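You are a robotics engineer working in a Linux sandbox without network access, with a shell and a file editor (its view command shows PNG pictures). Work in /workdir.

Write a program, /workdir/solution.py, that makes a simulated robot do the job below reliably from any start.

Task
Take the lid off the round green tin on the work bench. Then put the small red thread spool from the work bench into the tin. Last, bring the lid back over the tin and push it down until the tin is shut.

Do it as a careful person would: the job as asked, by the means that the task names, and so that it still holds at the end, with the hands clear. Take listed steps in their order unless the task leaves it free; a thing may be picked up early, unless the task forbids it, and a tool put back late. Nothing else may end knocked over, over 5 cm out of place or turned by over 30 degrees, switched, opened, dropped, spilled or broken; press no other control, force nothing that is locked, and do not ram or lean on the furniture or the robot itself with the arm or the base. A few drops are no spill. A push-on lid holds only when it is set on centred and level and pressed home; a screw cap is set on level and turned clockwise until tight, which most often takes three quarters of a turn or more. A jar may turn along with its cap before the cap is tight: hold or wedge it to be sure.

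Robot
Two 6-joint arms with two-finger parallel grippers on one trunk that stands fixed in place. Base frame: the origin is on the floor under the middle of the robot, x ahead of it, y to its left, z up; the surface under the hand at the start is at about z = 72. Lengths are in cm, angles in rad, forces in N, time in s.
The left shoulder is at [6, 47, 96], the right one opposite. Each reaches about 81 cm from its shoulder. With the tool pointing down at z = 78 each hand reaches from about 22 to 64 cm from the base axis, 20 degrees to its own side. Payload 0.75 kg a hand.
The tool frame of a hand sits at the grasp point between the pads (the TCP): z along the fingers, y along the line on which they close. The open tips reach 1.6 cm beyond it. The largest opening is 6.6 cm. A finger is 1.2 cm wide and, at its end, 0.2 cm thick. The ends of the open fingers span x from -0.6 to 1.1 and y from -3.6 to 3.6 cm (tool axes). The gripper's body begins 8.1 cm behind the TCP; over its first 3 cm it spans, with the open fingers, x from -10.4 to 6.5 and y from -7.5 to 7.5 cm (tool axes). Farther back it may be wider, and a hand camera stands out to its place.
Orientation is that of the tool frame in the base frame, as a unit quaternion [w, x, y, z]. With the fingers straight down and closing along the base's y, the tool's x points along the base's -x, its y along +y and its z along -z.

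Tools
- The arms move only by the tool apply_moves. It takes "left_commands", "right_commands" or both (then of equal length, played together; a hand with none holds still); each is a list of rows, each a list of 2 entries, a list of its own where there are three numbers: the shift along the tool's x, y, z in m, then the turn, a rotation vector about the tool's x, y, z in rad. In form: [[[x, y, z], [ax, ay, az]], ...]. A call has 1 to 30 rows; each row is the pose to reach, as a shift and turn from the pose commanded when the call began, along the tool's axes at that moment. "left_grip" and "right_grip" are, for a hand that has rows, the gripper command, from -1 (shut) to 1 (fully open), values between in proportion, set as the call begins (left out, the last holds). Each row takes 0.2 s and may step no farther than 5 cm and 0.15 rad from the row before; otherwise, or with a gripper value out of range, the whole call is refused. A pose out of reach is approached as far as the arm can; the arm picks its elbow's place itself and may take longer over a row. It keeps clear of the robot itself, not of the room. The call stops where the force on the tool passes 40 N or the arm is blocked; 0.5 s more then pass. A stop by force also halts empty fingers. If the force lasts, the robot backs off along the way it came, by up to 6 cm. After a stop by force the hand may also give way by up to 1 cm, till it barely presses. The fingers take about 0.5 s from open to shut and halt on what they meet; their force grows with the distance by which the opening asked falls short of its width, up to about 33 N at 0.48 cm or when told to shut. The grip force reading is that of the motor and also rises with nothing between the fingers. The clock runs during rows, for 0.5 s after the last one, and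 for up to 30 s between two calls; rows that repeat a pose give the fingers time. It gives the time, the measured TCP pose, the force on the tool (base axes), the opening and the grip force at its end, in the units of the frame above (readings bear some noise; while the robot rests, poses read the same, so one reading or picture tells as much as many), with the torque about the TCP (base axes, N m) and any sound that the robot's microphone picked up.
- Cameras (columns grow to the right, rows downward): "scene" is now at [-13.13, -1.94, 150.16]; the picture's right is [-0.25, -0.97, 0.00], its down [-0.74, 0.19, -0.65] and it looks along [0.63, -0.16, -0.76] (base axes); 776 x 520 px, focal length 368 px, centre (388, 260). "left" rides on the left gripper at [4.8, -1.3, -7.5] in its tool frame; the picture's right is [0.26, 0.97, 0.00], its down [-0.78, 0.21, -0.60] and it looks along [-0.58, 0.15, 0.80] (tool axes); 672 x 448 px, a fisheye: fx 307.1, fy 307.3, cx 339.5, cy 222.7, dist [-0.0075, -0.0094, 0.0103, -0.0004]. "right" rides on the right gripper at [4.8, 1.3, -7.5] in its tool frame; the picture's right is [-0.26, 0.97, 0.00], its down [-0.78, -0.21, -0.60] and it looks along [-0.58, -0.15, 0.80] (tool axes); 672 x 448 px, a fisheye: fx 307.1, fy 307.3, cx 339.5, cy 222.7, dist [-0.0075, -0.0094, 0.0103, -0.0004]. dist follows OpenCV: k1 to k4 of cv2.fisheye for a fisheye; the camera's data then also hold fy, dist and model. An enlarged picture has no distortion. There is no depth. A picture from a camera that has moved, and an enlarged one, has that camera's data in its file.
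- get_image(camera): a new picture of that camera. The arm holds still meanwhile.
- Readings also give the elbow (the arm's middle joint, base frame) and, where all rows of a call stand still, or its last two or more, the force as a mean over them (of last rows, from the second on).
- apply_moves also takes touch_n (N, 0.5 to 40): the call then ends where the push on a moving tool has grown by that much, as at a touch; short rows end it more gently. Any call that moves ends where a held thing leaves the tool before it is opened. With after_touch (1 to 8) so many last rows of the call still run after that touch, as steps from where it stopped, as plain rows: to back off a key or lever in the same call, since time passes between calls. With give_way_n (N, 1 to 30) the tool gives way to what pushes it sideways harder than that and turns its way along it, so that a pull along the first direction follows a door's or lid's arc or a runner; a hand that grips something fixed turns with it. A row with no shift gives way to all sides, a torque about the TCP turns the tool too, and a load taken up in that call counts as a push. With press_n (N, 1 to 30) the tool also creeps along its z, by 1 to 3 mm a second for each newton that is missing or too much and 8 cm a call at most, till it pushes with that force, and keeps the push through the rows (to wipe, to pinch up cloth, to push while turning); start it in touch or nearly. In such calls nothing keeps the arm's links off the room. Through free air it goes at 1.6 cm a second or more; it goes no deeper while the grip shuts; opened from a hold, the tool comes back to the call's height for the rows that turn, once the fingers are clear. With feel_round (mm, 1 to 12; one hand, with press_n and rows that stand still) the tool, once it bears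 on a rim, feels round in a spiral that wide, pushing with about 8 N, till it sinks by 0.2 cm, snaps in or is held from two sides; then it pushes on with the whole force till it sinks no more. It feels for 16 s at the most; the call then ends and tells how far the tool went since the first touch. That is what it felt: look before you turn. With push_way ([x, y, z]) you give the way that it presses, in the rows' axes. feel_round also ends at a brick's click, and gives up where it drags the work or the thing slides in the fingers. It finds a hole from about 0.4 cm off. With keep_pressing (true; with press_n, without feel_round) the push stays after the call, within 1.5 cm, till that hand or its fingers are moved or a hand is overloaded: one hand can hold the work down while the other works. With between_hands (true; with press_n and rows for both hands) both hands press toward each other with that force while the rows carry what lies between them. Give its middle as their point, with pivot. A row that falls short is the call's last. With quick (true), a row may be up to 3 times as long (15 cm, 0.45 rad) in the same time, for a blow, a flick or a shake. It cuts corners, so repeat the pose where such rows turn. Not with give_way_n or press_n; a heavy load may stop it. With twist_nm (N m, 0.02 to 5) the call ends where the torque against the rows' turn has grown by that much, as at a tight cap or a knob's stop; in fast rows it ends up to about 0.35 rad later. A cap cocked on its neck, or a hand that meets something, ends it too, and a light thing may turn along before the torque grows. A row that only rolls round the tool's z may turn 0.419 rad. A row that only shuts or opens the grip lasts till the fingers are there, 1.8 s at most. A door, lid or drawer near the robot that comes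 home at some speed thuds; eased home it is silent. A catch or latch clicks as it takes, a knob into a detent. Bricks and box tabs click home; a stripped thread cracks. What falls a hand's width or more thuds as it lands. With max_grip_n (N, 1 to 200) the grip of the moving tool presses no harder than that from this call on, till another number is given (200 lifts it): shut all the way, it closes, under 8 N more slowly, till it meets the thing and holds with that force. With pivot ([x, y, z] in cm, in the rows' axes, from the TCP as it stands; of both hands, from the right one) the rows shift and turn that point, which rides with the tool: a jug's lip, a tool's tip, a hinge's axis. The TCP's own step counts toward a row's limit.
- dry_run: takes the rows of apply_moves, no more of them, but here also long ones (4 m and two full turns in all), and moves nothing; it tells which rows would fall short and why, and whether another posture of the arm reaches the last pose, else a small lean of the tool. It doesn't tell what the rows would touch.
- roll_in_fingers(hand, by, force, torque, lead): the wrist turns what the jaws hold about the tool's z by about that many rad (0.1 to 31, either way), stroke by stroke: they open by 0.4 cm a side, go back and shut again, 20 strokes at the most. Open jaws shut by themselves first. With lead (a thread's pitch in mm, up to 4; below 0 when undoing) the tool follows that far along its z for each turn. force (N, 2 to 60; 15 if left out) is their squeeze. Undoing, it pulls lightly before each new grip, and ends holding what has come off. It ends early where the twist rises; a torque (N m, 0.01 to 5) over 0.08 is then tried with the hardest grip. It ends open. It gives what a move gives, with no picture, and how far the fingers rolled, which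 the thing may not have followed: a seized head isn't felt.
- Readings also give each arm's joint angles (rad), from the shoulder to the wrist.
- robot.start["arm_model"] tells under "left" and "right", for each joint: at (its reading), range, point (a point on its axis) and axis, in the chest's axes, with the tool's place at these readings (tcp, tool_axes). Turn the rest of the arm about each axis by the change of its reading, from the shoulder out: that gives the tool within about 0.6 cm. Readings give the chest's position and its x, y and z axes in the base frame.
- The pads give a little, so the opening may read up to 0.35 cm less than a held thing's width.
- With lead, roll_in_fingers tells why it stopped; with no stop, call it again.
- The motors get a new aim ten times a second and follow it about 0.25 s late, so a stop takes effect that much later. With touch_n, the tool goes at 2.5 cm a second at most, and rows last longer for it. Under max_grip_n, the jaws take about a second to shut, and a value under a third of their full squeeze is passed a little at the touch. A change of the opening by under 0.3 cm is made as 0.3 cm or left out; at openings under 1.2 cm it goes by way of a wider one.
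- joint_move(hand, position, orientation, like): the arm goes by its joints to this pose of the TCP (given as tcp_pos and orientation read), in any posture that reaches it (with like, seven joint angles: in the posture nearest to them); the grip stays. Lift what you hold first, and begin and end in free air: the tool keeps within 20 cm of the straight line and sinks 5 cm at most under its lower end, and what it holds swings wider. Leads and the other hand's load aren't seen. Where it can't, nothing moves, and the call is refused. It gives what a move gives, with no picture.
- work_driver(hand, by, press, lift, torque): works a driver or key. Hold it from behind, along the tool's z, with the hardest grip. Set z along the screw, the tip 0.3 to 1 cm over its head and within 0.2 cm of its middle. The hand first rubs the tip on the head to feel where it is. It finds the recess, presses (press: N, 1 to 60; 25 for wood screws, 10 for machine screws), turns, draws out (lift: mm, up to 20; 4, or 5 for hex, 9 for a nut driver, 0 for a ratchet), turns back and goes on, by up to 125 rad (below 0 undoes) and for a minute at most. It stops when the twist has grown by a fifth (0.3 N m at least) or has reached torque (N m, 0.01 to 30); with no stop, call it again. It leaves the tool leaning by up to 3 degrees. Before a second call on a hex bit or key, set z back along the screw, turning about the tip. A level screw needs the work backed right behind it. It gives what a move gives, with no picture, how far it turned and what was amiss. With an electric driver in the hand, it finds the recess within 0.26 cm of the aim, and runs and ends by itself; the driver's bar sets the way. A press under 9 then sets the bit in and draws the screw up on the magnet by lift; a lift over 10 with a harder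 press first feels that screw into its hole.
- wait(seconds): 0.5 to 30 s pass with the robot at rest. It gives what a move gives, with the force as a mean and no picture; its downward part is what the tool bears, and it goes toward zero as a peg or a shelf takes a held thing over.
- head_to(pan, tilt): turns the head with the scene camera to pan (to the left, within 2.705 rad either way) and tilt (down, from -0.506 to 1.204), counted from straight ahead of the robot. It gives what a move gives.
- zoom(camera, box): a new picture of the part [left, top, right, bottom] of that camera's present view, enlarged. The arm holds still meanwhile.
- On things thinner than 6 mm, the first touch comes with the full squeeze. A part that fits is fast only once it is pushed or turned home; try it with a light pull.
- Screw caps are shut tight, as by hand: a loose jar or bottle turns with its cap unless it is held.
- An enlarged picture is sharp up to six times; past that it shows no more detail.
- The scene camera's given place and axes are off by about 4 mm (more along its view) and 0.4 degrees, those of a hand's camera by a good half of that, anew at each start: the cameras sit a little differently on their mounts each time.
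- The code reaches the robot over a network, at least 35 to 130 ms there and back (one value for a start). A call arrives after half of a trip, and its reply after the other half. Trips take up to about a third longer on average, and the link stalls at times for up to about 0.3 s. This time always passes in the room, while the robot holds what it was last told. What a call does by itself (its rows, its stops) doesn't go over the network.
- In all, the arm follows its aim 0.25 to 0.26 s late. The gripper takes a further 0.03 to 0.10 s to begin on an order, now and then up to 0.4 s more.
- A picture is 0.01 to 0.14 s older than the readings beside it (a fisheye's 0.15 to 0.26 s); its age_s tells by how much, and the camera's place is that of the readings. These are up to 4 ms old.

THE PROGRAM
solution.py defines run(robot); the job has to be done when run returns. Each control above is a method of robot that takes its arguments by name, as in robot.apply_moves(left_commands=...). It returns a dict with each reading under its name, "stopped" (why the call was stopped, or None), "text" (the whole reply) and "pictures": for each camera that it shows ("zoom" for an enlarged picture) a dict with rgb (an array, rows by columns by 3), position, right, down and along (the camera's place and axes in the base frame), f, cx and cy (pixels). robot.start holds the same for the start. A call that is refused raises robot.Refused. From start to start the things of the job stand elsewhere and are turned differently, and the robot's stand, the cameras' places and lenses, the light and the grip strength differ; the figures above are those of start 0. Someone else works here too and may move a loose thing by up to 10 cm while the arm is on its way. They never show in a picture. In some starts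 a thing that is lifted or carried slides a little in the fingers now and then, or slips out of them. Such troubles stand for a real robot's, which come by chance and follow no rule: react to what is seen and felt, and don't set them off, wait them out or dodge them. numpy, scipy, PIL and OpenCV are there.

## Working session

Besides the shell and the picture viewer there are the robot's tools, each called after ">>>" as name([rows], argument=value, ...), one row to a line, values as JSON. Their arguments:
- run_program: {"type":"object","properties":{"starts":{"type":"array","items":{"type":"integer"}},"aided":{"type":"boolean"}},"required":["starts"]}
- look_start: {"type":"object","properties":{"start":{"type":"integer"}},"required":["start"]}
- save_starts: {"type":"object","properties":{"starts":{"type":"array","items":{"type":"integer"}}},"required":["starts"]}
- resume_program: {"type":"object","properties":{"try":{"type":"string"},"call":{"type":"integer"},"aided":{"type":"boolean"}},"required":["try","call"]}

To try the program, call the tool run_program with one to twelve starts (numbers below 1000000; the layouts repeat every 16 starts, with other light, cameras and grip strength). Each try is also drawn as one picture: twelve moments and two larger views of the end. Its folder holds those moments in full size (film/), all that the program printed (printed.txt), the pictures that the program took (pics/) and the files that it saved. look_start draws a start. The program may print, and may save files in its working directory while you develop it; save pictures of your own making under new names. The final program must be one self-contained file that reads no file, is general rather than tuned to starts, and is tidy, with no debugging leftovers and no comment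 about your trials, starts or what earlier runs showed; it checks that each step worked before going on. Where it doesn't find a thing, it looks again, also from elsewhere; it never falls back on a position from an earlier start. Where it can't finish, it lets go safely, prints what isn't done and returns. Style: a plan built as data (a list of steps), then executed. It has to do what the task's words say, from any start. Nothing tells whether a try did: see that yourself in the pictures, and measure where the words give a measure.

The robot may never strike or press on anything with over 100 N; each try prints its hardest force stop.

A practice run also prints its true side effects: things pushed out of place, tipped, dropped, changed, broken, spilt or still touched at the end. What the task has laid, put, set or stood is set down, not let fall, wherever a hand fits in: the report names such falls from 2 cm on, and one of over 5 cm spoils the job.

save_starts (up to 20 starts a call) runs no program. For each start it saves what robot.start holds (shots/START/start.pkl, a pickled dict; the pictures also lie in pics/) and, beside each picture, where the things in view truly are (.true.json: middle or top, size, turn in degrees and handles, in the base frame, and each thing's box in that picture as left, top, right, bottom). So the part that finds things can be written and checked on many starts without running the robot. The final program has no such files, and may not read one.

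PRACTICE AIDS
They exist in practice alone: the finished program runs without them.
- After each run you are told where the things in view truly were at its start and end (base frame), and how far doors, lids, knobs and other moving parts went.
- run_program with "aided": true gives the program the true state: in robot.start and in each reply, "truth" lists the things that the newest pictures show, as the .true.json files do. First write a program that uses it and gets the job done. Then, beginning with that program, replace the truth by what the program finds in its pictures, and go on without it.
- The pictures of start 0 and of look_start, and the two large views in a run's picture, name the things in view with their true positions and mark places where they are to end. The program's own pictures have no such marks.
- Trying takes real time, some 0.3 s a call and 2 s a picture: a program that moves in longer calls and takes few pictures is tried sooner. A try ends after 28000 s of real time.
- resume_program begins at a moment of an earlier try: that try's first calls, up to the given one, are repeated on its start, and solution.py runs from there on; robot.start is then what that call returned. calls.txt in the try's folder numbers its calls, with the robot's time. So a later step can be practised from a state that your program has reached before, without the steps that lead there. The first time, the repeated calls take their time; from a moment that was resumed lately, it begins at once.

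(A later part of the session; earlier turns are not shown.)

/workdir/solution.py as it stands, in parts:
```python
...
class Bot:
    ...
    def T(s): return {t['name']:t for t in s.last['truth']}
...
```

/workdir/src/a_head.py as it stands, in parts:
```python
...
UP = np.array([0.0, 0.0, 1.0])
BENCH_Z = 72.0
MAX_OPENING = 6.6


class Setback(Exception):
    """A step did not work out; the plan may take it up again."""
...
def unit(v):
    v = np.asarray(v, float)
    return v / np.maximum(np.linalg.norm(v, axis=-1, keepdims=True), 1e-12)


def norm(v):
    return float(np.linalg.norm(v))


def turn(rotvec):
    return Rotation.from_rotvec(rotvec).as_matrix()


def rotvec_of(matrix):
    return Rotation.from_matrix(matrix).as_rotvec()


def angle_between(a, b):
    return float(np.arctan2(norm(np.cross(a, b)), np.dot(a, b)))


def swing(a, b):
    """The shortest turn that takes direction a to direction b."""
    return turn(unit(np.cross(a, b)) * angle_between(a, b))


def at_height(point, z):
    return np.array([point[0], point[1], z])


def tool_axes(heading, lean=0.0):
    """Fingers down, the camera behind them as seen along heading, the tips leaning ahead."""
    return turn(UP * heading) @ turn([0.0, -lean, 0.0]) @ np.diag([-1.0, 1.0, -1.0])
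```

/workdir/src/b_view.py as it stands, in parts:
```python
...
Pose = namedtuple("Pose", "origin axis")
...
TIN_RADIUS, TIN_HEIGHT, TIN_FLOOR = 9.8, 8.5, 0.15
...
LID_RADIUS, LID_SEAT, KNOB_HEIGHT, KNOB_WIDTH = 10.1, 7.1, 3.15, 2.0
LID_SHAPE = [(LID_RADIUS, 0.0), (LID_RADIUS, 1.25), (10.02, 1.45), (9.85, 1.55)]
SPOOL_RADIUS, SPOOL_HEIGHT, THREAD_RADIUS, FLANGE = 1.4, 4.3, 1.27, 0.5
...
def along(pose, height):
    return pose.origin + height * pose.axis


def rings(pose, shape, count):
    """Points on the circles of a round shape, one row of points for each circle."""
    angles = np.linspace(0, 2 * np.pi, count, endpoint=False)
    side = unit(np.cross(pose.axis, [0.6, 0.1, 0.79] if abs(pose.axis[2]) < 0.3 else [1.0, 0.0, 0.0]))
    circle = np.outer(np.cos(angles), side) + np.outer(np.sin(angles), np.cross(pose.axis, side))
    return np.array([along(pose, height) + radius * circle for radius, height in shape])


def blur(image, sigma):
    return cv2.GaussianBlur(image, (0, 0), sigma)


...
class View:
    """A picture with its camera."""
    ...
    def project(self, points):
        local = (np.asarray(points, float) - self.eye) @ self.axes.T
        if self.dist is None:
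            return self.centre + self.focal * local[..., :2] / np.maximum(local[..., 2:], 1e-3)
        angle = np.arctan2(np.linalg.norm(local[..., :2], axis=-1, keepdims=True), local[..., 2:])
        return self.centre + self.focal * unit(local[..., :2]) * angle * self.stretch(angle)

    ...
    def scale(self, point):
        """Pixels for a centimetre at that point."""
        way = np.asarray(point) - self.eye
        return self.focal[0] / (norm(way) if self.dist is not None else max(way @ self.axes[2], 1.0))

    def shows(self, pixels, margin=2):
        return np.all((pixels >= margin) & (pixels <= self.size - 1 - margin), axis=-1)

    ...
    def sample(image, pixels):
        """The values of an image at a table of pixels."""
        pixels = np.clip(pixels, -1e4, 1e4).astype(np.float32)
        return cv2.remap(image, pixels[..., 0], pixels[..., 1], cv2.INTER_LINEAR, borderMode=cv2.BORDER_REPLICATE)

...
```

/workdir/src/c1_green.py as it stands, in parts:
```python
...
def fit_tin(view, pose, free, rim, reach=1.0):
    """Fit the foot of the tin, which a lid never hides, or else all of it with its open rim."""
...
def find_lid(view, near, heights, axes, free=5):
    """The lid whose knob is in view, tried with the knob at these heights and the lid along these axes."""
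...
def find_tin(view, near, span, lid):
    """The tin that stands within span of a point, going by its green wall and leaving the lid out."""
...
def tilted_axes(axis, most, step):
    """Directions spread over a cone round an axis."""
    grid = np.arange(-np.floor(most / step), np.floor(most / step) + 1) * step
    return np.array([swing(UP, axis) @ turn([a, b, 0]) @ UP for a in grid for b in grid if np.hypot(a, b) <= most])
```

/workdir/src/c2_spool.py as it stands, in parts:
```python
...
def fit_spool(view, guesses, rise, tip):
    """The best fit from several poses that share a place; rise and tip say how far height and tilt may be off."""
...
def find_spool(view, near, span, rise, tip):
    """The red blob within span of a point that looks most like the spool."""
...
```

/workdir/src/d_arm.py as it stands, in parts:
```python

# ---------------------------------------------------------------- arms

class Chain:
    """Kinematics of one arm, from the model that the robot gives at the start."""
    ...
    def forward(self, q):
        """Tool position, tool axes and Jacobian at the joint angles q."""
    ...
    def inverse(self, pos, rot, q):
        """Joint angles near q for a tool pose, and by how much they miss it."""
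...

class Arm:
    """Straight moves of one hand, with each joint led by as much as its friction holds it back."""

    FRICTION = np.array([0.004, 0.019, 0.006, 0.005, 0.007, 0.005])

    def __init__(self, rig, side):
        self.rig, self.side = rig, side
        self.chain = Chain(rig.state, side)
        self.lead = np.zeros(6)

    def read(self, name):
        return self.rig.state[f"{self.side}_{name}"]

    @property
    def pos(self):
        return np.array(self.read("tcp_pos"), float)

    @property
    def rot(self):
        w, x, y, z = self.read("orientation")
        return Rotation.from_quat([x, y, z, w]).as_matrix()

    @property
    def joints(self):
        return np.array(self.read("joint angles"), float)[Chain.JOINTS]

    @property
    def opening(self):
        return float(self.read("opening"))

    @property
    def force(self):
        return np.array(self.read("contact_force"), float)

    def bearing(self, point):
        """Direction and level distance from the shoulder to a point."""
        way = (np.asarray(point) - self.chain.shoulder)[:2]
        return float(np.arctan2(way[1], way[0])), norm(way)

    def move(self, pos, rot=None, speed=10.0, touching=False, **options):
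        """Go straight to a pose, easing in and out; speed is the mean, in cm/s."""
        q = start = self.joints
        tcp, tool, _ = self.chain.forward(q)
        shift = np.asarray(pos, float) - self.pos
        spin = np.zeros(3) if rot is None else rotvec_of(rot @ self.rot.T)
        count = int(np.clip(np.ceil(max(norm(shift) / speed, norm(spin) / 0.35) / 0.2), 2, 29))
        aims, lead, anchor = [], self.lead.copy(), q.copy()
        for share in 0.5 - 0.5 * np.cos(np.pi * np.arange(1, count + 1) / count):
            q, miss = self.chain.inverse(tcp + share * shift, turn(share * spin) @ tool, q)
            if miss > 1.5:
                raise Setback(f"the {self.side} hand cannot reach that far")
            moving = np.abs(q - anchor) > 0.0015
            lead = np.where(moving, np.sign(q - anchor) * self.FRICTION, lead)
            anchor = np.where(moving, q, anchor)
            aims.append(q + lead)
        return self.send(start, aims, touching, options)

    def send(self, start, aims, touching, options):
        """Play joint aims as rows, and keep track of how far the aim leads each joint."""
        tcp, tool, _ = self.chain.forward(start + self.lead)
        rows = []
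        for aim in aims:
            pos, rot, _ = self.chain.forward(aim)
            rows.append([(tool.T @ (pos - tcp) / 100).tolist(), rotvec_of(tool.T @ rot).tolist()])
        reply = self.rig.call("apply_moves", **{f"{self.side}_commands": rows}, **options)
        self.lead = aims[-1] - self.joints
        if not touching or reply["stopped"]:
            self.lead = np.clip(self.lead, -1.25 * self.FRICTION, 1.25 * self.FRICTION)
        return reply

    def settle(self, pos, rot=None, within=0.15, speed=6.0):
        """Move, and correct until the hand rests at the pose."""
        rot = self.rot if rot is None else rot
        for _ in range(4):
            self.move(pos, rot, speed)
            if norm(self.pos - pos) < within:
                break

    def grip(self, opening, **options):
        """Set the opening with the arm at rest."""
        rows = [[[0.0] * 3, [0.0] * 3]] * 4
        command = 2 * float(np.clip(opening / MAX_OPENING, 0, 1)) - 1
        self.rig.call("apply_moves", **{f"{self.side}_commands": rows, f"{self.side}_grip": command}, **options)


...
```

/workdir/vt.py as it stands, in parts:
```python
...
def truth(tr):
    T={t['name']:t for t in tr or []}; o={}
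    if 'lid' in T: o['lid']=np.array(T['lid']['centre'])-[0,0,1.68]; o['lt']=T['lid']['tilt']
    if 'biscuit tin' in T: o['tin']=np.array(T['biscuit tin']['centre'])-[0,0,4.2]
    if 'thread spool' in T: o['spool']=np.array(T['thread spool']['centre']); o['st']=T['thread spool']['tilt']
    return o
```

```bash
cd /workdir && python3 - <<'E'
p='src/d_arm.py'; s=open(p).read()
s=s[:s.index('class Arm:')]+'''class Arm:
    """Straight moves of one hand, with each joint led by as much as its friction holds it back."""

    FRICTION = np.array([0.004, 0.019, 0.006, 0.005, 0.007, 0.005])
    FINE_JOINTS = [1, 3, 4]

    def __init__(self, rig, side):
        self.rig, self.side = rig, side
        self.chain = Chain(rig.state, side)
        self.lead = np.zeros(6)
        self.load = None

    def read(self, name):
        return np.array(self.rig.state[f"{self.side}_{name}"], float)

    @property
    def pos(self):
        return self.read("tcp_pos")

    @property
    def rot(self):
        return Rotation.from_quat(np.roll(self.read("orientation"), -1)).as_matrix()

    @property
    def joints(self):
        return self.read("joint angles")[Chain.JOINTS]

    def bearing(self, point):
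        """The direction from the shoulder to a point."""
        return float(np.arctan2(*(point - self.chain.shoulder)[1::-1]))

    def distance(self, point):
        """The level distance from the shoulder to a point."""
        return norm((point - self.chain.shoulder)[:2])

    def stretch(self, pos, rot):
        """The distance from the shoulder to the wrist for a tool pose."""
        return norm(pos - WRIST_LENGTH * rot[:, 2] - self.chain.shoulder)

    def in_hand(self, pose):
        return Pose(self.rot.T @ (pose.origin - self.pos), self.rot.T @ pose.axis)

    def in_room(self, pose):
        return Pose(self.pos + self.rot @ pose.origin, self.rot @ pose.axis)

    def move(self, pos, rot=None, speed=11.0, pressing=False):
        """Go straight to a pose, easing in and out; speed is the mean, in cm/s."""
        shift = pos - self.pos
        spin = np.zeros(3) if rot is None else rotvec_of(rot @ self.rot.T)
        count = max(int(np.ceil(max(norm(shift) / speed, norm(spin) / 0.25) / ROW_TIME)), 3)
        if count > 30:
            self.move(pos - shift / 2, turn(spin / 2) @ self.rot, speed)
            return self.move(pos, rot, speed, pressing)
        q = start = self.joints
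        tcp, tool, _ = self.chain.forward(q)
        path = []
        for share in eased(count):
            q, miss = self.chain.inverse(tcp + share * shift, turn(share * spin) @ tool, q)
            if miss > 1.5:
                raise Setback(f"the {self.side} hand cannot reach that far")
            path.append(q)
        return self.play(start, path, pressing)

    def nudge(self, point, target, pressing=False):
        """Bring a point that rides with the tool to a place nearby. Shoulder and wrist alone do that most exactly."""
        q = self.joints
        jac = self.chain.forward(q)[2]
        slope = jac[:3] + np.cross(jac[3:].T, point - self.pos).T
        step = np.zeros(6)
        step[self.FINE_JOINTS] = np.linalg.solve(slope[:, self.FINE_JOINTS], target - point)
        if np.abs(step).max() > 0.08:
            return self.move(self.pos + target - point, None, 4.0, pressing)
        return self.play(q, [q + share * step for share in eased(3)], pressing)

    def relax(self):
        """Stop pressing on whatever the hand touches."""
        self.play(self.joints, [self.joints] * 3, False)

    def play(self, start, path, pressing):
        """Send a path of joint angles as rows, and keep track of how far the aim leads each joint."""
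        tcp, tool, _ = self.chain.forward(start + self.lead)
        rows, lead, anchor = [], np.zeros(6), start
        for count, q in enumerate(path, 1):
            moving = np.abs(q - anchor) > 0.0015
            lead = np.where(moving, np.sign(q - anchor) * self.FRICTION, lead)
            anchor = np.where(moving, q, anchor)
            aim = q + lead + np.where(lead == 0, self.lead * (1 - count / len(path)), 0)
            pos, rot, _ = self.chain.forward(aim)
            rows.append([(tool.T @ (pos - tcp) / 100).tolist(), rotvec_of(tool.T @ rot).tolist()])
        stopped = self.rig.call("apply_moves", **{f"{self.side}_commands": rows})["stopped"]
        self.lead = aim - self.joints
        if stopped:
            self.lead = np.zeros(6)
        elif not pressing:
            self.lead = np.clip((self.lead + lead) / 2, -1.4 * self.FRICTION, 1.4 * self.FRICTION)
        if self.load is not None and self.read("opening") < 1.0:
            name, self.load = self.load.name, None
            raise Setback(f"the {name} slipped out of the fingers")
        if stopped and not pressing:
            raise Setback(f"the {self.side} arm was stopped: {stopped}")

    def grip(self, opening, force=200):
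        """Set the opening with the arm at rest."""
        self.rig.call("apply_moves", max_grip_n=force, **{f"{self.side}_commands": [[[0.0] * 3, [0.0] * 3]] * 4,
                                                          f"{self.side}_grip": 2 * opening / MAX_OPENING - 1})


class Rig:
    """The robot, with its latest readings, its cameras and the sounds heard so far."""

    def __init__(self, robot):
        self.robot = robot
        self.state = dict(robot.start)
        self.sounds = []
        self.arms = [Arm(self, "left"), Arm(self, "right")]
        self.head = None

    def call(self, name, **arguments):
        try:
            reply = getattr(self.robot, name)(**arguments)
        except self.robot.Refused as refusal:
            raise Setback(f"{name} was refused: {refusal}") from refusal
        self.state.update(reply)
        self.sounds += [line for line in reply["text"].splitlines() if line.startswith("heard")]
        return reply

    def picture(self, camera):
        return View(self.call("get_image", camera=camera)["pictures"][camera])

    def turn_head(self, pan):
        self.call("head_to", pan=pan, tilt=HEAD_TILT)
        self.head = self.picture("scene")

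    def enlarged(self, point, width):
        """A picture from the head that shows about so many centimetres across at a point."""
        size = self.head.size
        half = size / 2 * min(1.0, width * self.head.scale(point) / size[0])
        middle = np.clip(self.head.project(point), half, size - half)
        box = np.r_[middle - half, middle + half].round().astype(int).tolist()
        return View(self.call("zoom", camera="scene", box=box)["pictures"]["zoom"])
'''
s=s.replace('''# ---------------------------------------------------------------- arms

''','''# ---------------------------------------------------------------- the robot

WRIST_LENGTH, MAX_OPENING, ROW_TIME, HEAD_TILT = 20.0, 6.6, 0.2, 0.95


def eased(count):
    return 0.5 - 0.5 * np.cos(np.pi * np.arange(1, count + 1) / count)


''')
open(p,'w').write(s)
p='src/a_head.py'; s=open(p).read()
s=s.replace("MAX_OPENING = 6.6\n","")
open(p,'w').write(s)
E
cat > src/e_look.py <<'E'


# ---------------------------------------------------------------- looking for things

BENCH_MIDDLE = np.array([42.0, 0.0, BENCH_Z])
SAFE_Z = 90.0


class Job:
    """What is known so far: the poses of the things as the head sees them, and where the lid sat on the tin."""

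    def __init__(self, robot):
        self.rig = Rig(robot)
        self.lid = self.tin = self.spool = None
        self.lid_hand = self.spool_hand = self.seat = None


def park(arm):
    """Draw a hand up and back to its own side, out of the head's view of the bench."""
    place = arm.chain.shoulder + [24.0, -9.0 * np.sign(arm.chain.shoulder[1]), 9.0]
    if arm.pos[2] < SAFE_Z - 2:
        rise = at_height(arm.pos, SAFE_Z - 1)
        while arm.stretch(rise, arm.rot) > 59.0:
            rise = rise + 0.5 * unit(at_height(place - rise, 0.0))
        arm.move(rise, speed=8.0)
    if norm(arm.pos - place) > 4.0:
        arm.move(place, tool_axes(arm.bearing(place)))


def views_of_bench(rig):
    """Ever more views of the bench: from the head, with the head turned, and from the free hands."""
    yield rig.enlarged(BENCH_MIDDLE, 105.0)
    for pan in (0.5, -0.5):
        rig.turn_head(pan)
        view = rig.enlarged(BENCH_MIDDLE + [0.0, 70.0 * pan, 0.0], 80.0)
        rig.turn_head(0.0)
        yield view
    for arm in rig.arms:
        side = np.sign(arm.chain.shoulder[1])
        for place in ([36.0, 6.0 * side, 101.0], [47.0, 16.0 * side, 101.0], [36.0, 34.0 * side, 101.0]):
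            if arm.load is None:
                arm.move(np.array(place), tool_axes(arm.bearing(place), 0.15))
                view = rig.picture(arm.side)
                park(arm)
                yield view


def search(rig, name, find, good):
    for view in views_of_bench(rig):
        fit = find(view)
        if fit.score > good:
            return fit.pose
    raise Setback(f"the {name} is nowhere to be seen")


def lid_anywhere(view):
    """The lid on the tin or flat on the bench, or else in any way that it may have fallen."""
    levels = BENCH_Z + KNOB_HEIGHT + np.array([0.0, LID_SEAT])
    fit = find_lid(view, at_height(BENCH_MIDDLE, levels.mean()), levels, [UP], 2)
    if fit.score < 0.4:
        fit = find_lid(view, at_height(BENCH_MIDDLE, levels.mean()), np.arange(levels[0], levels[1] + 3, 1.2),
                       tilted_axes(UP, 0.6, 0.1))
    return fit


def locate_lid(job):
    job.lid = search(job.rig, "lid", lid_anywhere, 0.3)


def locate_tin(job):
    """Measure the tin's place in an enlarged picture of its foot, after a search if it is not where it was."""
    for _ in range(3):
        if job.tin is not None:
            fit = fit_tin(job.rig.enlarged(along(job.tin, 3.0), 42.0), job.tin, 2, False, 1.5)
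            if fit.score > 0.55:
                job.tin = fit.pose
                return
        job.tin = search(job.rig, "tin", lambda view: find_tin(view, BENCH_MIDDLE, 45.0, job.lid), 0.45)
    raise Setback("the tin does not show clearly")


def locate_spool(job):
    def find(view):
        overhead = view.dist is not None
        return find_spool(view, BENCH_MIDDLE, 55.0, 1.0 if overhead else 0.02, 0.08 if overhead else 0.01)
    job.spool = search(job.rig, "spool", find, 0.38)


def see_lid(arm, guess, rise=1.5, tip=0.15):
    """The lid in the hand's own picture, and so in terms of that arm's readings."""
    view, knob = arm.rig.picture(arm.side), along(guess, KNOB_HEIGHT)
    for rise, tip in ((rise, tip), (7.5, 0.6)):
        heights = knob[2] + np.linspace(-rise, rise, 2 * int(np.ceil(rise / 0.95)) + 1)
        heights = heights[(heights > BENCH_Z + 1.0) & (heights < view.eye[2] - 5.0)]
        fit = find_lid(view, knob, heights, tilted_axes(guess.axis, tip, 0.07))
        if fit.score > 0.27:
            return fit.pose
    raise Setback("the hand's camera does not show the lid")


def see_spool(arm, guess):
    view = arm.rig.picture(arm.side)
    fit = fit_spool(view, [guess], 1.0, 0.08)
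    if fit.score < 0.45:
        fit = max(fit, find_spool(view, guess.origin, 14.0, 1.0, 0.08), key=lambda fit: fit.score)
    if fit.score < 0.3:
        raise Setback("the hand's camera does not show the spool")
    return fit.pose


def see_tin(arm, guess):
    fit = fit_tin(arm.rig.picture(arm.side), guess, 3, True, 2.0)
    if fit.score < 0.25 or abs(fit.pose.origin[2] - BENCH_Z) > 2.5:
        raise Setback("the hand's camera does not show the tin")
    return fit.pose


def bare_spots(job):
    """Points on the bench, and how far each is from anything that is not bare wood."""
    view = job.rig.enlarged(BENCH_MIDDLE, 135.0)
    grid = np.stack(np.meshgrid(np.arange(10.0, 75.0, 0.5), np.arange(-60.0, 60.0, 0.5), [BENCH_Z]), -1)[:, :, 0]
    pixels = view.project(grid)
    rgb = view.sample(blur(view.rgb, 1.0), pixels) + 1
    tint = np.log(rgb[..., ::2] / rgb[..., 1:2])
    around = np.abs(np.linalg.norm(grid - job.tin.origin, axis=-1) - 16.0) < 4.0
    bare = np.linalg.norm(tint - np.median(tint[around], 0), axis=-1) < 0.2
    bare &= (rgb[..., 1] > 0.4 * np.median(rgb[around, 1])) & view.shows(pixels)
    bare = cv2.medianBlur(bare.astype(np.uint8), 3)
    room = 0.5 * cv2.distanceTransform(np.pad(bare, 1), cv2.DIST_L2, 5)[1:-1, 1:-1]
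    return grid[::2, ::2].reshape(-1, 3), room[::2, ::2].ravel()


def distances(points, point):
    return np.linalg.norm((points - point)[..., :2], axis=-1)
E
cat > src/f_steps.py <<'E'


# ---------------------------------------------------------------- handling things

Load = namedtuple("Load", "name pose origin")  # its pose in the hand, and the hand's pose when it was taken

EASY_STRETCH, FULL_STRETCH = 54.0, 57.3
KNOB_IN_HAND = np.array([0.45, 0.0, 0.7])
KNOB_OPENING, SPOOL_OPENING, SPOOL_GRIP = 4.6, 5.2, 15


def close_in(arm, pose, see, hand_pose, stages):
    """Go to hand_pose(pose) by way of offsets in the tool's axes, looking again at each; gives the pose last seen."""
    stage = 0
    for _ in range(len(stages) + 6):
        goal, rot = hand_pose(pose)
        arm.move(goal + rot @ stages[stage], rot, 6.0 if stage else 11.0)
        pose = see(arm, pose)
        if norm(hand_pose(pose)[0] - goal) > (1.3 if stage else 2.5):
            if stage:
                arm.move(goal + rot @ stages[0], rot, 6.0)
            stage = 0
        elif stage + 1 < len(stages):
            stage += 1
        else:
            return pose
    raise Setback("the hand does not get into place")


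def settle(arm, target, within, carried=np.zeros(3)):
    """Bring a point, given in the tool's axes, to a target by small corrections."""
    for _ in range(4):
        point = arm.pos + arm.rot @ carried
        if norm(point - target) < within:
            break
        arm.nudge(point, target)


def take(arm, name, pose, widths, force):
    arm.grip(0.0, force)
    if not widths[0] < arm.read("opening") < widths[1]:
        raise Setback(f"the fingers missed the {name}")
    arm.load = Load(name, arm.in_hand(pose), (arm.pos, arm.rot))


def lower(arm, target, carried=np.zeros(3), depth=3.0):
    """Sink over a target until the hand or its load bears on something; tells whether it does."""
    for _ in range(int(depth / 0.6)):
        point = arm.pos + arm.rot @ carried
        arm.nudge(point, at_height(target, point[2] - 0.7), pressing=True)
        if point[2] - (arm.pos + arm.rot @ carried)[2] < 0.3:
            return True
    return False


def let_go(arm, opening):
    arm.relax()
    arm.load = None
    arm.grip(opening)


def set_down(arm, goal, rot, opening):
    arm.move(goal + 1.2 * UP, rot, 6.0)
    if not lower(arm, goal):
        raise Setback(f"the {arm.load.name} found nothing to rest on")
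    let_go(arm, opening)


# ---------------------------------------------------------------- the lid

def on_tin(lid, tin):
    """Whether the lid lies on the tin as a shut one does."""
    return norm(lid.origin - along(tin, LID_SEAT)) < 2.5 and angle_between(lid.axis, UP) < 0.15


def lid_lean(job, arm):
    """As much lean as keeps the elbow well bent at the tin and at the lid."""
    excess = max(arm.distance(job.tin.origin), arm.distance(job.lid.origin)) - (EASY_STRETCH - 0.5)
    return float(np.arcsin(np.clip(excess / WRIST_LENGTH, 0.0, 0.48)))


def find_lid_and_tin(job):
    locate_lid(job)
    locate_tin(job)


def grip_lid(job):
    """Take the lid by its knob. If it sits on the tin, note how both stand: it has to go back just so."""
    if job.lid_hand is None or job.lid_hand.distance(job.lid.origin) > 66.0:
        job.lid_hand = min(job.rig.arms, key=lambda arm: arm.distance(job.lid.origin) + 5.0 * (arm.side == "left"))
    arm = job.lid_hand
    lean = lid_lean(job, arm)

    def hand_pose(lid):
        rot = swing(UP, lid.axis) @ tool_axes(arm.bearing(lid.origin), lean)
        return along(lid, KNOB_HEIGHT) - rot @ KNOB_IN_HAND, rot

    arm.grip(KNOB_OPENING)
    lid = close_in(arm, job.lid, see_lid, hand_pose, [[1.5, 0.0, -8.0], [0.0, 0.0, -2.8], [0.0, 0.0, -0.3]])
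    settle(arm, along(lid, KNOB_HEIGHT), 0.2, KNOB_IN_HAND)
    take(arm, "lid", lid, (1.5, 2.4), 200)
    job.lid = see_held_lid(arm)
    if job.seat is None:
        locate_tin(job)
        if on_tin(job.lid, job.tin):
            job.seat = Pose(job.lid.origin - job.tin.origin, job.lid.axis)


def see_held_lid(arm):
    lid = see_lid(arm, arm.in_room(arm.load.pose), 0.9)
    if norm(along(arm.in_hand(lid), KNOB_HEIGHT) - KNOB_IN_HAND) > 1.8:
        raise Setback("the knob is not between the fingers")
    arm.load = arm.load._replace(pose=arm.in_hand(lid))
    return lid


def carry_lid(arm, target, speed=10.0, lean=None):
    """Move the held lid to a pose, with the hand facing it from the shoulder."""
    lid = arm.in_room(arm.load.pose)
    rot = swing(UP, target.axis) @ turn(UP * (arm.bearing(target.origin) - arm.bearing(lid.origin))) \
        @ swing(lid.axis, UP) @ arm.rot
    arm.move(target.origin - rot @ arm.load.pose.origin, rot, speed)


def lift_lid(job):
    """Lift the lid straight up until it is well above the rim."""
    arm = job.lid_hand
    lid = arm.in_room(arm.load.pose)
    way = lid.axis if angle_between(lid.axis, UP) < 0.1 else UP
    arm.move(arm.pos + 2.5 * way, None, 2.5)
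    lowest = rings(arm.in_room(arm.load.pose), LID_SHAPE[:1], 24)[0, :, 2].min()
    arm.move(arm.pos + max(BENCH_Z + TIN_HEIGHT + 2.5 - lowest, 1.0) * way, None, 6.0)
    job.lid = see_held_lid(arm)


def lay_lid_aside(job):
    arm = job.lid_hand
    spots, room = bare_spots(job)
    apart, reach = distances(spots, job.tin.origin), distances(spots, arm.chain.shoulder)
    cost = 10.0 * np.maximum(LID_RADIUS + 2.5 - room, 0.0) + 0.2 * apart + 2.0 * np.maximum(np.abs(reach - 42.0) - 9.0, 0.0)
    cost[apart < TIN_RADIUS + LID_RADIUS + 3.5] = np.inf
    spot = spots[cost.argmin()]
    if room[cost.argmin()] < LID_RADIUS - 1.5:
        raise Setback("there is no room for the lid on the bench")
    level = job.lid.axis if job.seat is None else job.seat.axis
    carry_lid(arm, Pose(at_height(spot, job.lid.origin[2]), level))
    lid = see_held_lid(arm)
    set_down(arm, arm.pos + spot - lid.origin, swing(lid.axis, level) @ arm.rot, KNOB_OPENING)
    park(arm)


def tin_is_open(job):
    find_lid_and_tin(job)
    return job.lid.origin[2] < BENCH_Z + 2.0 and distances(job.lid.origin, job.tin.origin) > TIN_RADIUS + LID_RADIUS - 1


def seat_pose(job):
    """Where the lid has to go, in terms of the readings of the arm that holds it."""
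    locate_tin(job)
    return Pose(job.tin.origin + job.seat.origin, job.seat.axis)


def bring_lid_over_tin(job):
    arm = job.lid_hand
    seat = Pose(job.tin.origin + job.seat.origin, job.seat.axis)
    for _ in range(6):
        carry_lid(arm, Pose(along(seat, 3.6), seat.axis))
        job.lid = see_held_lid(arm)
        seat = seat_pose(job)
        if distances(job.lid.origin, seat.origin) < 0.7 and angle_between(job.lid.axis, seat.axis) < 0.035:
            return
    raise Setback("the lid does not come to hang level over the tin")


def snapped(job):
    """Whether the last sound of the lid was that of its going home."""
    sounds = [sound for sound in job.rig.sounds if "snap" in sound or "pop" in sound]
    return bool(sounds) and "snap" in sounds[-1]


def push_lid_home(job):
    """Set the lid on the tin and press. Where its skirt rides on the rim, ease it over toward its high side."""
    arm = job.lid_hand
    seat = Pose(job.tin.origin + job.seat.origin, job.seat.axis)
    settle(arm, along(seat, 2.2), 0.15, arm.load.pose.origin)
    for _ in range(5):
        lower(arm, seat.origin, arm.load.pose.origin, 4.0)
        if snapped(job):
            return
        job.lid = see_held_lid(arm)
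        height = job.lid.origin[2] - seat.origin[2]
        if height < 0.45 and angle_between(job.lid.axis, seat.axis) < 0.04:
            for depth in (1.3, 2.0, 2.7):
                arm.move(arm.pos - depth * seat.axis, None, 3.0, pressing=True)
                if snapped(job):
                    return
            raise Setback("the lid does not snap home")
        high_side = unit(at_height(seat.axis - job.lid.axis, 0.0))
        seat = Pose(at_height(job.lid.origin, seat.origin[2]) + 0.5 * high_side, seat.axis)
        arm.nudge(job.lid.origin, job.lid.origin + 0.25 * UP)
        settle(arm, along(seat, height + 0.2), 0.12, arm.load.pose.origin)
    raise Setback("the lid keeps riding on the rim")


def release_lid(job):
    let_go(job.lid_hand, KNOB_OPENING)
    park(job.lid_hand)


def tin_is_shut(job):
    find_lid_and_tin(job)
    return snapped(job) and on_tin(job.lid, job.tin)


# ---------------------------------------------------------------- the spool

WayIn = namedtuple("WayIn", "lean height short")  # the TCP's height over the floor, and how far short of the middle


def hand_outline():
    """Points on the opened fingers, the camera and the underside of the gripper's body, in the tool's axes."""
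    z = np.arange(1.6, -8.1, -0.8)
    stations = [-6.0, -4.0, 0.0, 1.6]
    edges = np.interp(z, stations, [-1.4, -1.2, -0.3, 0.0]), np.interp(z, stations, [3.5, 2.7, 1.4, 1.0])
    y = SPOOL_OPENING / 2 + np.interp(z, stations, [2.0, 1.5, 0.6, 0.3])
    fingers = [np.column_stack([x, side * y, z]) for x in edges for side in (-1, 1)]
    camera = np.mgrid[3.8:5.9, -2.5:2.6, -6.5:-6.0].reshape(3, -1).T
    body = np.mgrid[-10.5:6.6, -7.5:7.6, -8.1:-8.0].reshape(3, -1).T
    return np.vstack([*fingers, camera, body])


def clearance(pos, rot, tin):
    """How near the hand in this pose comes to the tin's wall."""
    points = pos + hand_outline() @ rot.T
    above = np.maximum(points[:, 2] - tin.origin[2] - TIN_HEIGHT, 0.0)
    return float(np.hypot(distances(points, tin.origin) - TIN_RADIUS, above).min())


def upright(spool):
    return abs(spool.axis[2]) > 0.7


def pose_in_tin(arm, tin, way):
    heading = arm.bearing(tin.origin)
    back = -np.array([np.cos(heading), np.sin(heading), 0.0])
    return along(tin, TIN_FLOOR + way.height) + way.short * back, tool_axes(heading, way.lean)


def way_into_tin(arm, tin, spool):
    """The best way for this hand to set the spool on the tin's floor, or None if it does not reach in."""
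    heights = (3.1, 3.7, 4.3) if upright(spool) else (2.2, 2.6)
    ways = [WayIn(lean, height, short) for lean in np.arange(0.1, 0.36, 0.05) for height in heights
            for short in np.arange(0.0, 4.6, 0.75)]
    merits = []
    for way in ways:
        pos, rot = pose_in_tin(arm, tin, way)
        slack = min(FULL_STRETCH - arm.stretch(pos, rot), 3.0), min(clearance(pos, rot, tin) - 1.1, 1.0)
        merits.append(0.3 * slack[0] + slack[1] - 0.6 * way.height - way.lean if min(slack) > 0 else -np.inf)
    return ways[int(np.argmax(merits))] if np.isfinite(max(merits)) else None


def grasp_of_spool(arm, spool, tin, way):
    """The hand's pose on the spool: as near to facing it from the shoulder as its lie and the tin allow."""
    bearing = arm.bearing(spool.origin)
    rolls = np.radians(np.arange(-90, 91, 15))
    if not upright(spool):
        rolls = (np.arctan2(spool.axis[1], spool.axis[0]) - bearing + np.pi / 2) % np.pi - np.pi / 2 + np.pi * np.arange(-1, 2)
        rolls = rolls[np.abs(rolls) < 2.0]
    foot = spool.origin - (SPOOL_HEIGHT / 2 if upright(spool) else SPOOL_RADIUS) * UP
    best = None
    for roll in rolls:
        rot = tool_axes(bearing + roll, way.lean)
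        pos = foot + way.height * UP - at_height(rot @ KNOB_IN_HAND, 0.0)
        merit = min(clearance(pos, rot, tin), 1.8) + min(FULL_STRETCH + 1 - arm.stretch(pos, rot), 0.0) - 0.5 * abs(roll)
        if best is None or merit > best[0]:
            best = merit, pos, rot
    return best[1:]


def grip_spool(job, arm, way):
    arm.grip(SPOOL_OPENING)

    def hand_pose(spool):
        return grasp_of_spool(arm, spool, job.tin, way)

    spool = close_in(arm, job.spool, see_spool, hand_pose, [[4.0, 0.0, -11.0], [0.5, 0.0, -4.8], [0.0, 0.0, -0.3]])
    settle(arm, hand_pose(spool)[0], 0.2)
    take(arm, "spool", spool, (2.1, 3.2), SPOOL_GRIP)
    job.spool_hand = arm


def pick_up_spool(job):
    """Take the spool with a hand that reaches into the tin; if that hand cannot get at it, the other brings it nearer."""
    locate_tin(job)
    locate_spool(job)
    near, far = sorted(job.rig.arms, key=lambda arm: arm.distance(job.spool.origin))
    for arm in (near, far):
        way = way_into_tin(arm, job.tin, job.spool)
        if way is not None:
            break
    else:
        raise Setback("neither hand reaches into the tin")
    if arm is far and arm.stretch(*grasp_of_spool(arm, job.spool, job.tin, way)) > FULL_STRETCH:
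        pass_spool_on(job, near, far)
        locate_spool(job)
    grip_spool(job, arm, way)
    job.way = way


def pass_spool_on(job, arm, other):
    """Set the spool down on bare wood where both hands reach it."""
    spots, room = bare_spots(job)
    reach = np.maximum(distances(spots, arm.chain.shoulder), distances(spots, other.chain.shoulder))
    apart = distances(spots, job.tin.origin) - TIN_RADIUS
    spot = spots[np.argmin(reach + 4.0 * np.maximum(4.5 - room, 0.0) + 2.0 * np.maximum(7.0 - apart, 0.0))]
    excess = max(arm.distance(spot), arm.distance(job.spool.origin)) - EASY_STRETCH
    way = WayIn(float(np.arcsin(np.clip(excess / WRIST_LENGTH, 0.1, 0.4))), 3.1 if upright(job.spool) else 2.2, 0.0)
    grip_spool(job, arm, way)
    goal, rot = at_height(spot, arm.pos[2]), tool_axes(arm.bearing(spot), way.lean)
    rise = (BENCH_Z + TIN_HEIGHT + 2.0 + way.height - arm.pos[2]) * UP
    arm.move(arm.pos + rise, None, 7.0)
    arm.move(goal + rise, rot, 9.0)
    set_down(arm, goal, rot, SPOOL_OPENING)
    park(arm)


def set_spool_in_tin(job):
    arm, way = job.spool_hand, job.way
    over = (TIN_HEIGHT + 2.0) * UP

    def hand_pose(tin):
        pos, rot = pose_in_tin(arm, tin, way)
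        return pos + over, rot

    arm.move(arm.pos + over, None, 7.0)
    tin = close_in(arm, job.tin, see_tin, hand_pose, [[8.0, 0.0, -2.0], [0.0, 0.0, 0.0]])
    goal, rot = pose_in_tin(arm, tin, way)
    arm.move(goal + over - UP, rot, 6.0)
    set_down(arm, goal, rot, SPOOL_OPENING - 0.8)
    park(arm)


def spool_is_in_tin(job):
    locate_tin(job)
    locate_spool(job)
    return distances(job.spool.origin, job.tin.origin) < TIN_RADIUS - 1.0
E
cat > src/g_plan.py <<'E'


# ---------------------------------------------------------------- the plan

Step = namedtuple("Step", "aim moves check tries")


def look_round(job):
    for arm in job.rig.arms:
        park(arm)
    job.rig.turn_head(0.0)
    find_lid_and_tin(job)


def things_are_found(job):
    return job.lid is not None and job.tin is not None


PLAN = [
    Step("find the tin and its lid", [look_round], things_are_found, 2),
    Step("take the lid off the tin", [grip_lid, lift_lid, lay_lid_aside], tin_is_open, 6),
    Step("put the spool into the tin", [pick_up_spool, set_spool_in_tin], spool_is_in_tin, 6),
    Step("shut the tin", [locate_lid, grip_lid, lift_lid, bring_lid_over_tin, push_lid_home, release_lid], tin_is_shut, 6),
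]


def clear_hands(job):
    """Put back what a hand still holds, open it and draw it away."""
    for arm in job.rig.arms:
        try:
            if arm.load is not None:
                pos, rot = arm.load.origin
                height = max(arm.pos[2], pos[2] + 3.0, SAFE_Z - 4.0)
                arm.move(at_height(arm.pos, height), None, 5.0)
                arm.move(at_height(pos, height), rot)
                arm.move(pos + 1.2 * UP, rot, 6.0)
                lower(arm, pos)
        except Setback as setback:
            print(f"While putting it back: {setback}.")
        try:
            if arm.read("opening") < KNOB_OPENING - 0.5:
                let_go(arm, KNOB_OPENING)
            park(arm)
        except Setback as setback:
            print(f"While drawing back: {setback}.")


def attempt(job, step):
    """Make the moves of a step, clear the hands if one fails, and tell whether its aim is reached."""
    try:
        for move in step.moves:
            move(job)
    except Setback as setback:
        print(f"Trying to {step.aim}: {setback}.")
        clear_hands(job)
    try:
        return step.check(job)
    except Setback as setback:
        print(f"Checking on the step to {step.aim}: {setback}.")
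        return False


def run(robot):
    job = Job(robot)
    for index, step in enumerate(PLAN):
        if not any(attempt(job, step) for _ in range(step.tries)):
            clear_hands(job)
            print("Not done: " + "; ".join(later.aim for later in PLAN[index:]) + ".")
            return
    print("Done: the spool is in the tin and the tin is shut.")
E
cat > src/x_dbg.py <<'E'


import time as _time
np.set_printoptions(precision=2,suppress=True,linewidth=250)
_TR={}
def _tr():
    o=[]
    for n,k,dz in (('lid','L',1.68),('biscuit tin','T',4.2),('thread spool','S',0)):
        if n in _TR: o.append(f"{k}{np.array(_TR[n]['centre'])-[0,0,dz]}/{_TR[n].get('tilt')}")
    return ' '.join(o)
_call=Rig.call
def call(self,name,**a):
    r=_call(self,name,**a)
    if 'truth' in r:
        for t in r['truth']: _TR[t['name']]=t
    self.n=getattr(self,'n',0)+1
    self.extra=[l for l in r['text'].split('\n') if not l.startswith(('t:','left_','right_','chest','head p','right joints','left joints','taken'))] if name=='apply_moves' else []
    return r
Rig.call=call
def _show(arm,tag,*x):
    L=arm.rig.state
    print('   ',arm.rig.n,tag,arm.side[0],'t',L['t'],'p',arm.pos,*x,'F',arm.read('contact_force').round().astype(int),'ld',(arm.lead*1000).round().astype(int),'o',arm.read('opening'),L['stopped'] or '',*arm.rig.extra,_tr())
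def _wrapm(name):
    f=getattr(Arm,name)
    def g(self,*a,**k):
        if name=='nudge': c=self.rot.T@(a[0]-self.pos)
        try: return f(self,*a,**k)
        finally:
            x=['e',self.pos-a[0]] if name=='move' else ['e',self.pos+self.rot@c-a[1]] if name=='nudge' else []
            _show(self,name,*x)
    setattr(Arm,name,g)
for _n in ('move','nudge','relax','grip'): _wrapm(_n)
def _ps(p): return 'None' if p is None else f"{p.origin} tilt {np.degrees(p.axis[:2])}"
def _wrapf(name):
    f=globals()[name]
    def g(*a,**k):
        g.depth[0]+=1; t0=_time.time()
        try: r=f(*a,**k)
        finally: g.depth[0]-=1
        if g.depth[0]==0: print('  *',name,'hand' if a[0].dist is not None else 'scene',round(r.score,2),_ps(r.pose),'%.1fs'%(_time.time()-t0))
        return r
    g.depth=_D
    globals()[name]=g
_D=[0]
for _n in ('find_lid','find_tin','fit_tin','find_spool','fit_spool'): _wrapf(_n)
def _wraps(f):
    def g(job):
        print('==',f.__name__); r=f(job)
        if r is not None: print('== ->',r)
        return r
    return g
PLAN=[s._replace(moves=[_wraps(m) for m in s.moves],check=_wraps(s.check)) for s in PLAN]
_w=way_into_tin
def way_into_tin(*a):
    r=_w(*a); print('  way',a[0].side,r); return r
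E
cat > build.sh <<'E'
#!/bin/bash
cd /workdir/src
cat a_head.py b_view.py c1_green.py c2_spool.py d_arm.py e_look.py f_steps.py g_plan.py $@ > ../solution.py
cd ..; python3 -c "exec(open('solution.py').read())"; wc -l solution.py
E
chmod +x build.sh; ./build.sh x_dbg.py
cat > t6.py <<'E'
import pickle,json,types
exec(open('solution.py').read())
from vt import truth
for s in range(16):
    d=pickle.load(open(f'shots/{s}/start.pkl','rb')); T=truth(json.load(open(f'shots/{s}/pics/000_scene.true.json'))['things'])
    rig=Rig(types.SimpleNamespace(start=d)); tin=Pose(T['tin'],UP)
    for sp in (Pose(T['spool'],UP),Pose(T['spool'],np.array([1.,0,0]))):
      for a in rig.arms:
        w=_w(a,tin,sp)
        if w: p,r=pose_in_tin(a,tin,w); print(s,a.side[0],'%.0f'%a.distance(tin.origin),np.array(w),'%.1f %.1f'%(a.stretch(p,r),clearance(p,r,tin)),end=' | ')
        else: print(s,a.side[0],'%.0f'%a.distance(tin.origin),None,end=' | ')
    print()
E
python3 t6.py
```

```text
1242 solution.py
0 l 56 [0.1  3.1  0.75] 53.7 2.2 | 0 r 58 [0.1  3.1  0.75] 54.8 2.2 | 0 l 56 [0.1  2.6  0.75] 53.7 1.7 | 0 r 58 [0.1  2.6  0.75] 54.8 1.7 | 
1 l 70 None | 1 r 55 [0.1 3.1 0. ] 52.7 2.2 | 1 l 70 None | 1 r 55 [0.1  2.6  0.75] 51.9 1.7 | 
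2 l 64 [0.2 4.3 3. ] 57.1 1.2 | 2 r 52 [0.1 3.1 0. ] 49.7 2.2 | 2 l 64 None | 2 r 52 [0.1  2.6  0.75] 49.0 1.7 | 
3 l 61 [0.15 3.1  0.75] 57.0 1.8 | 3 r 60 [0.1  3.1  0.75] 56.8 2.2 | 3 l 61 [0.1 2.6 1.5] 57.3 1.5 | 3 r 60 [0.1 2.6 1.5] 56.0 1.5 | 
4 l 61 [0.2 3.7 0. ] 57.3 2.0 | 4 r 56 [0.1 3.1 0. ] 53.8 2.2 | 4 l 61 [0.15 2.6  1.5 ] 56.8 1.2 | 4 r 56 [0.1  2.6  0.75] 53.0 1.7 | 
5 l 62 [0.2  3.7  0.75] 56.9 1.8 | 5 r 55 [0.1 3.1 0. ] 53.4 2.2 | 5 l 62 [0.15 2.6  1.5 ] 57.2 1.2 | 5 r 55 [0.1  2.6  0.75] 52.7 1.7 | 
6 l 64 [0.3  3.7  0.75] 57.2 1.2 | 6 r 52 [0.1 3.1 0. ] 49.9 2.2 | 6 l 64 None | 6 r 52 [0.1  2.6  0.75] 49.2 1.7 | 
7 l 68 None | 7 r 57 [0.1  3.1  0.75] 54.0 2.2 | 7 l 68 None | 7 r 57 [0.1  2.6  0.75] 54.0 1.7 | 
8 l 69 None | 8 r 50 [0.1 3.1 0. ] 48.4 2.2 | 8 l 69 None | 8 r 50 [0.1  2.6  0.75] 47.6 1.7 | 
9 l 59 [0.1  3.1  0.75] 56.4 2.2 | 9 r 58 [0.1  3.1  0.75] 55.2 2.2 | 9 l 59 [0.1 2.6 1.5] 55.7 1.5 | 9 r 58 [0.1 2.6 1.5] 54.4 1.5 | 
10 l 69 None | 10 r 54 [0.1 3.1 0. ] 52.0 2.2 | 10 l 69 None | 10 r 54 [0.1  2.6  0.75] 51.3 1.7 | 
11 l 58 [0.1  3.1  0.75] 55.1 2.2 | 11 r 55 [0.1 3.1 0. ] 52.9 2.2 | 11 l 58 [0.1 2.6 1.5] 54.4 1.5 | 11 r 55 [0.1  2.6  0.75] 52.1 1.7 | 
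12 l 64 [0.2 4.3 3. ] 57.3 1.2 | 12 r 54 [0.1 3.1 0. ] 51.9 2.2 | 12 l 64 None | 12 r 54 [0.1  2.6  0.75] 51.2 1.7 | 
13 l 63 [0.3  3.7  0.75] 56.8 1.2 | 13 r 53 [0.1 3.1 0. ] 50.9 2.2 | 13 l 63 None | 13 r 53 [0.1  2.6  0.75] 50.2 1.7 | 
14 l 68 None | 14 r 56 [0.1 3.1 0. ] 54.3 2.2 | 14 l 68 None | 14 r 56 [0.1  2.6  0.75] 53.5 1.7 | 
15 l 61 [0.15 3.1  0.75] 57.1 1.8 | 15 r 54 [0.1 3.1 0. ] 51.7 2.2 | 15 l 61 [0.15 2.6  1.5 ] 56.3 1.2 | 15 r 54 [0.1  2.6  0.75] 51.0 1.7 | 
```

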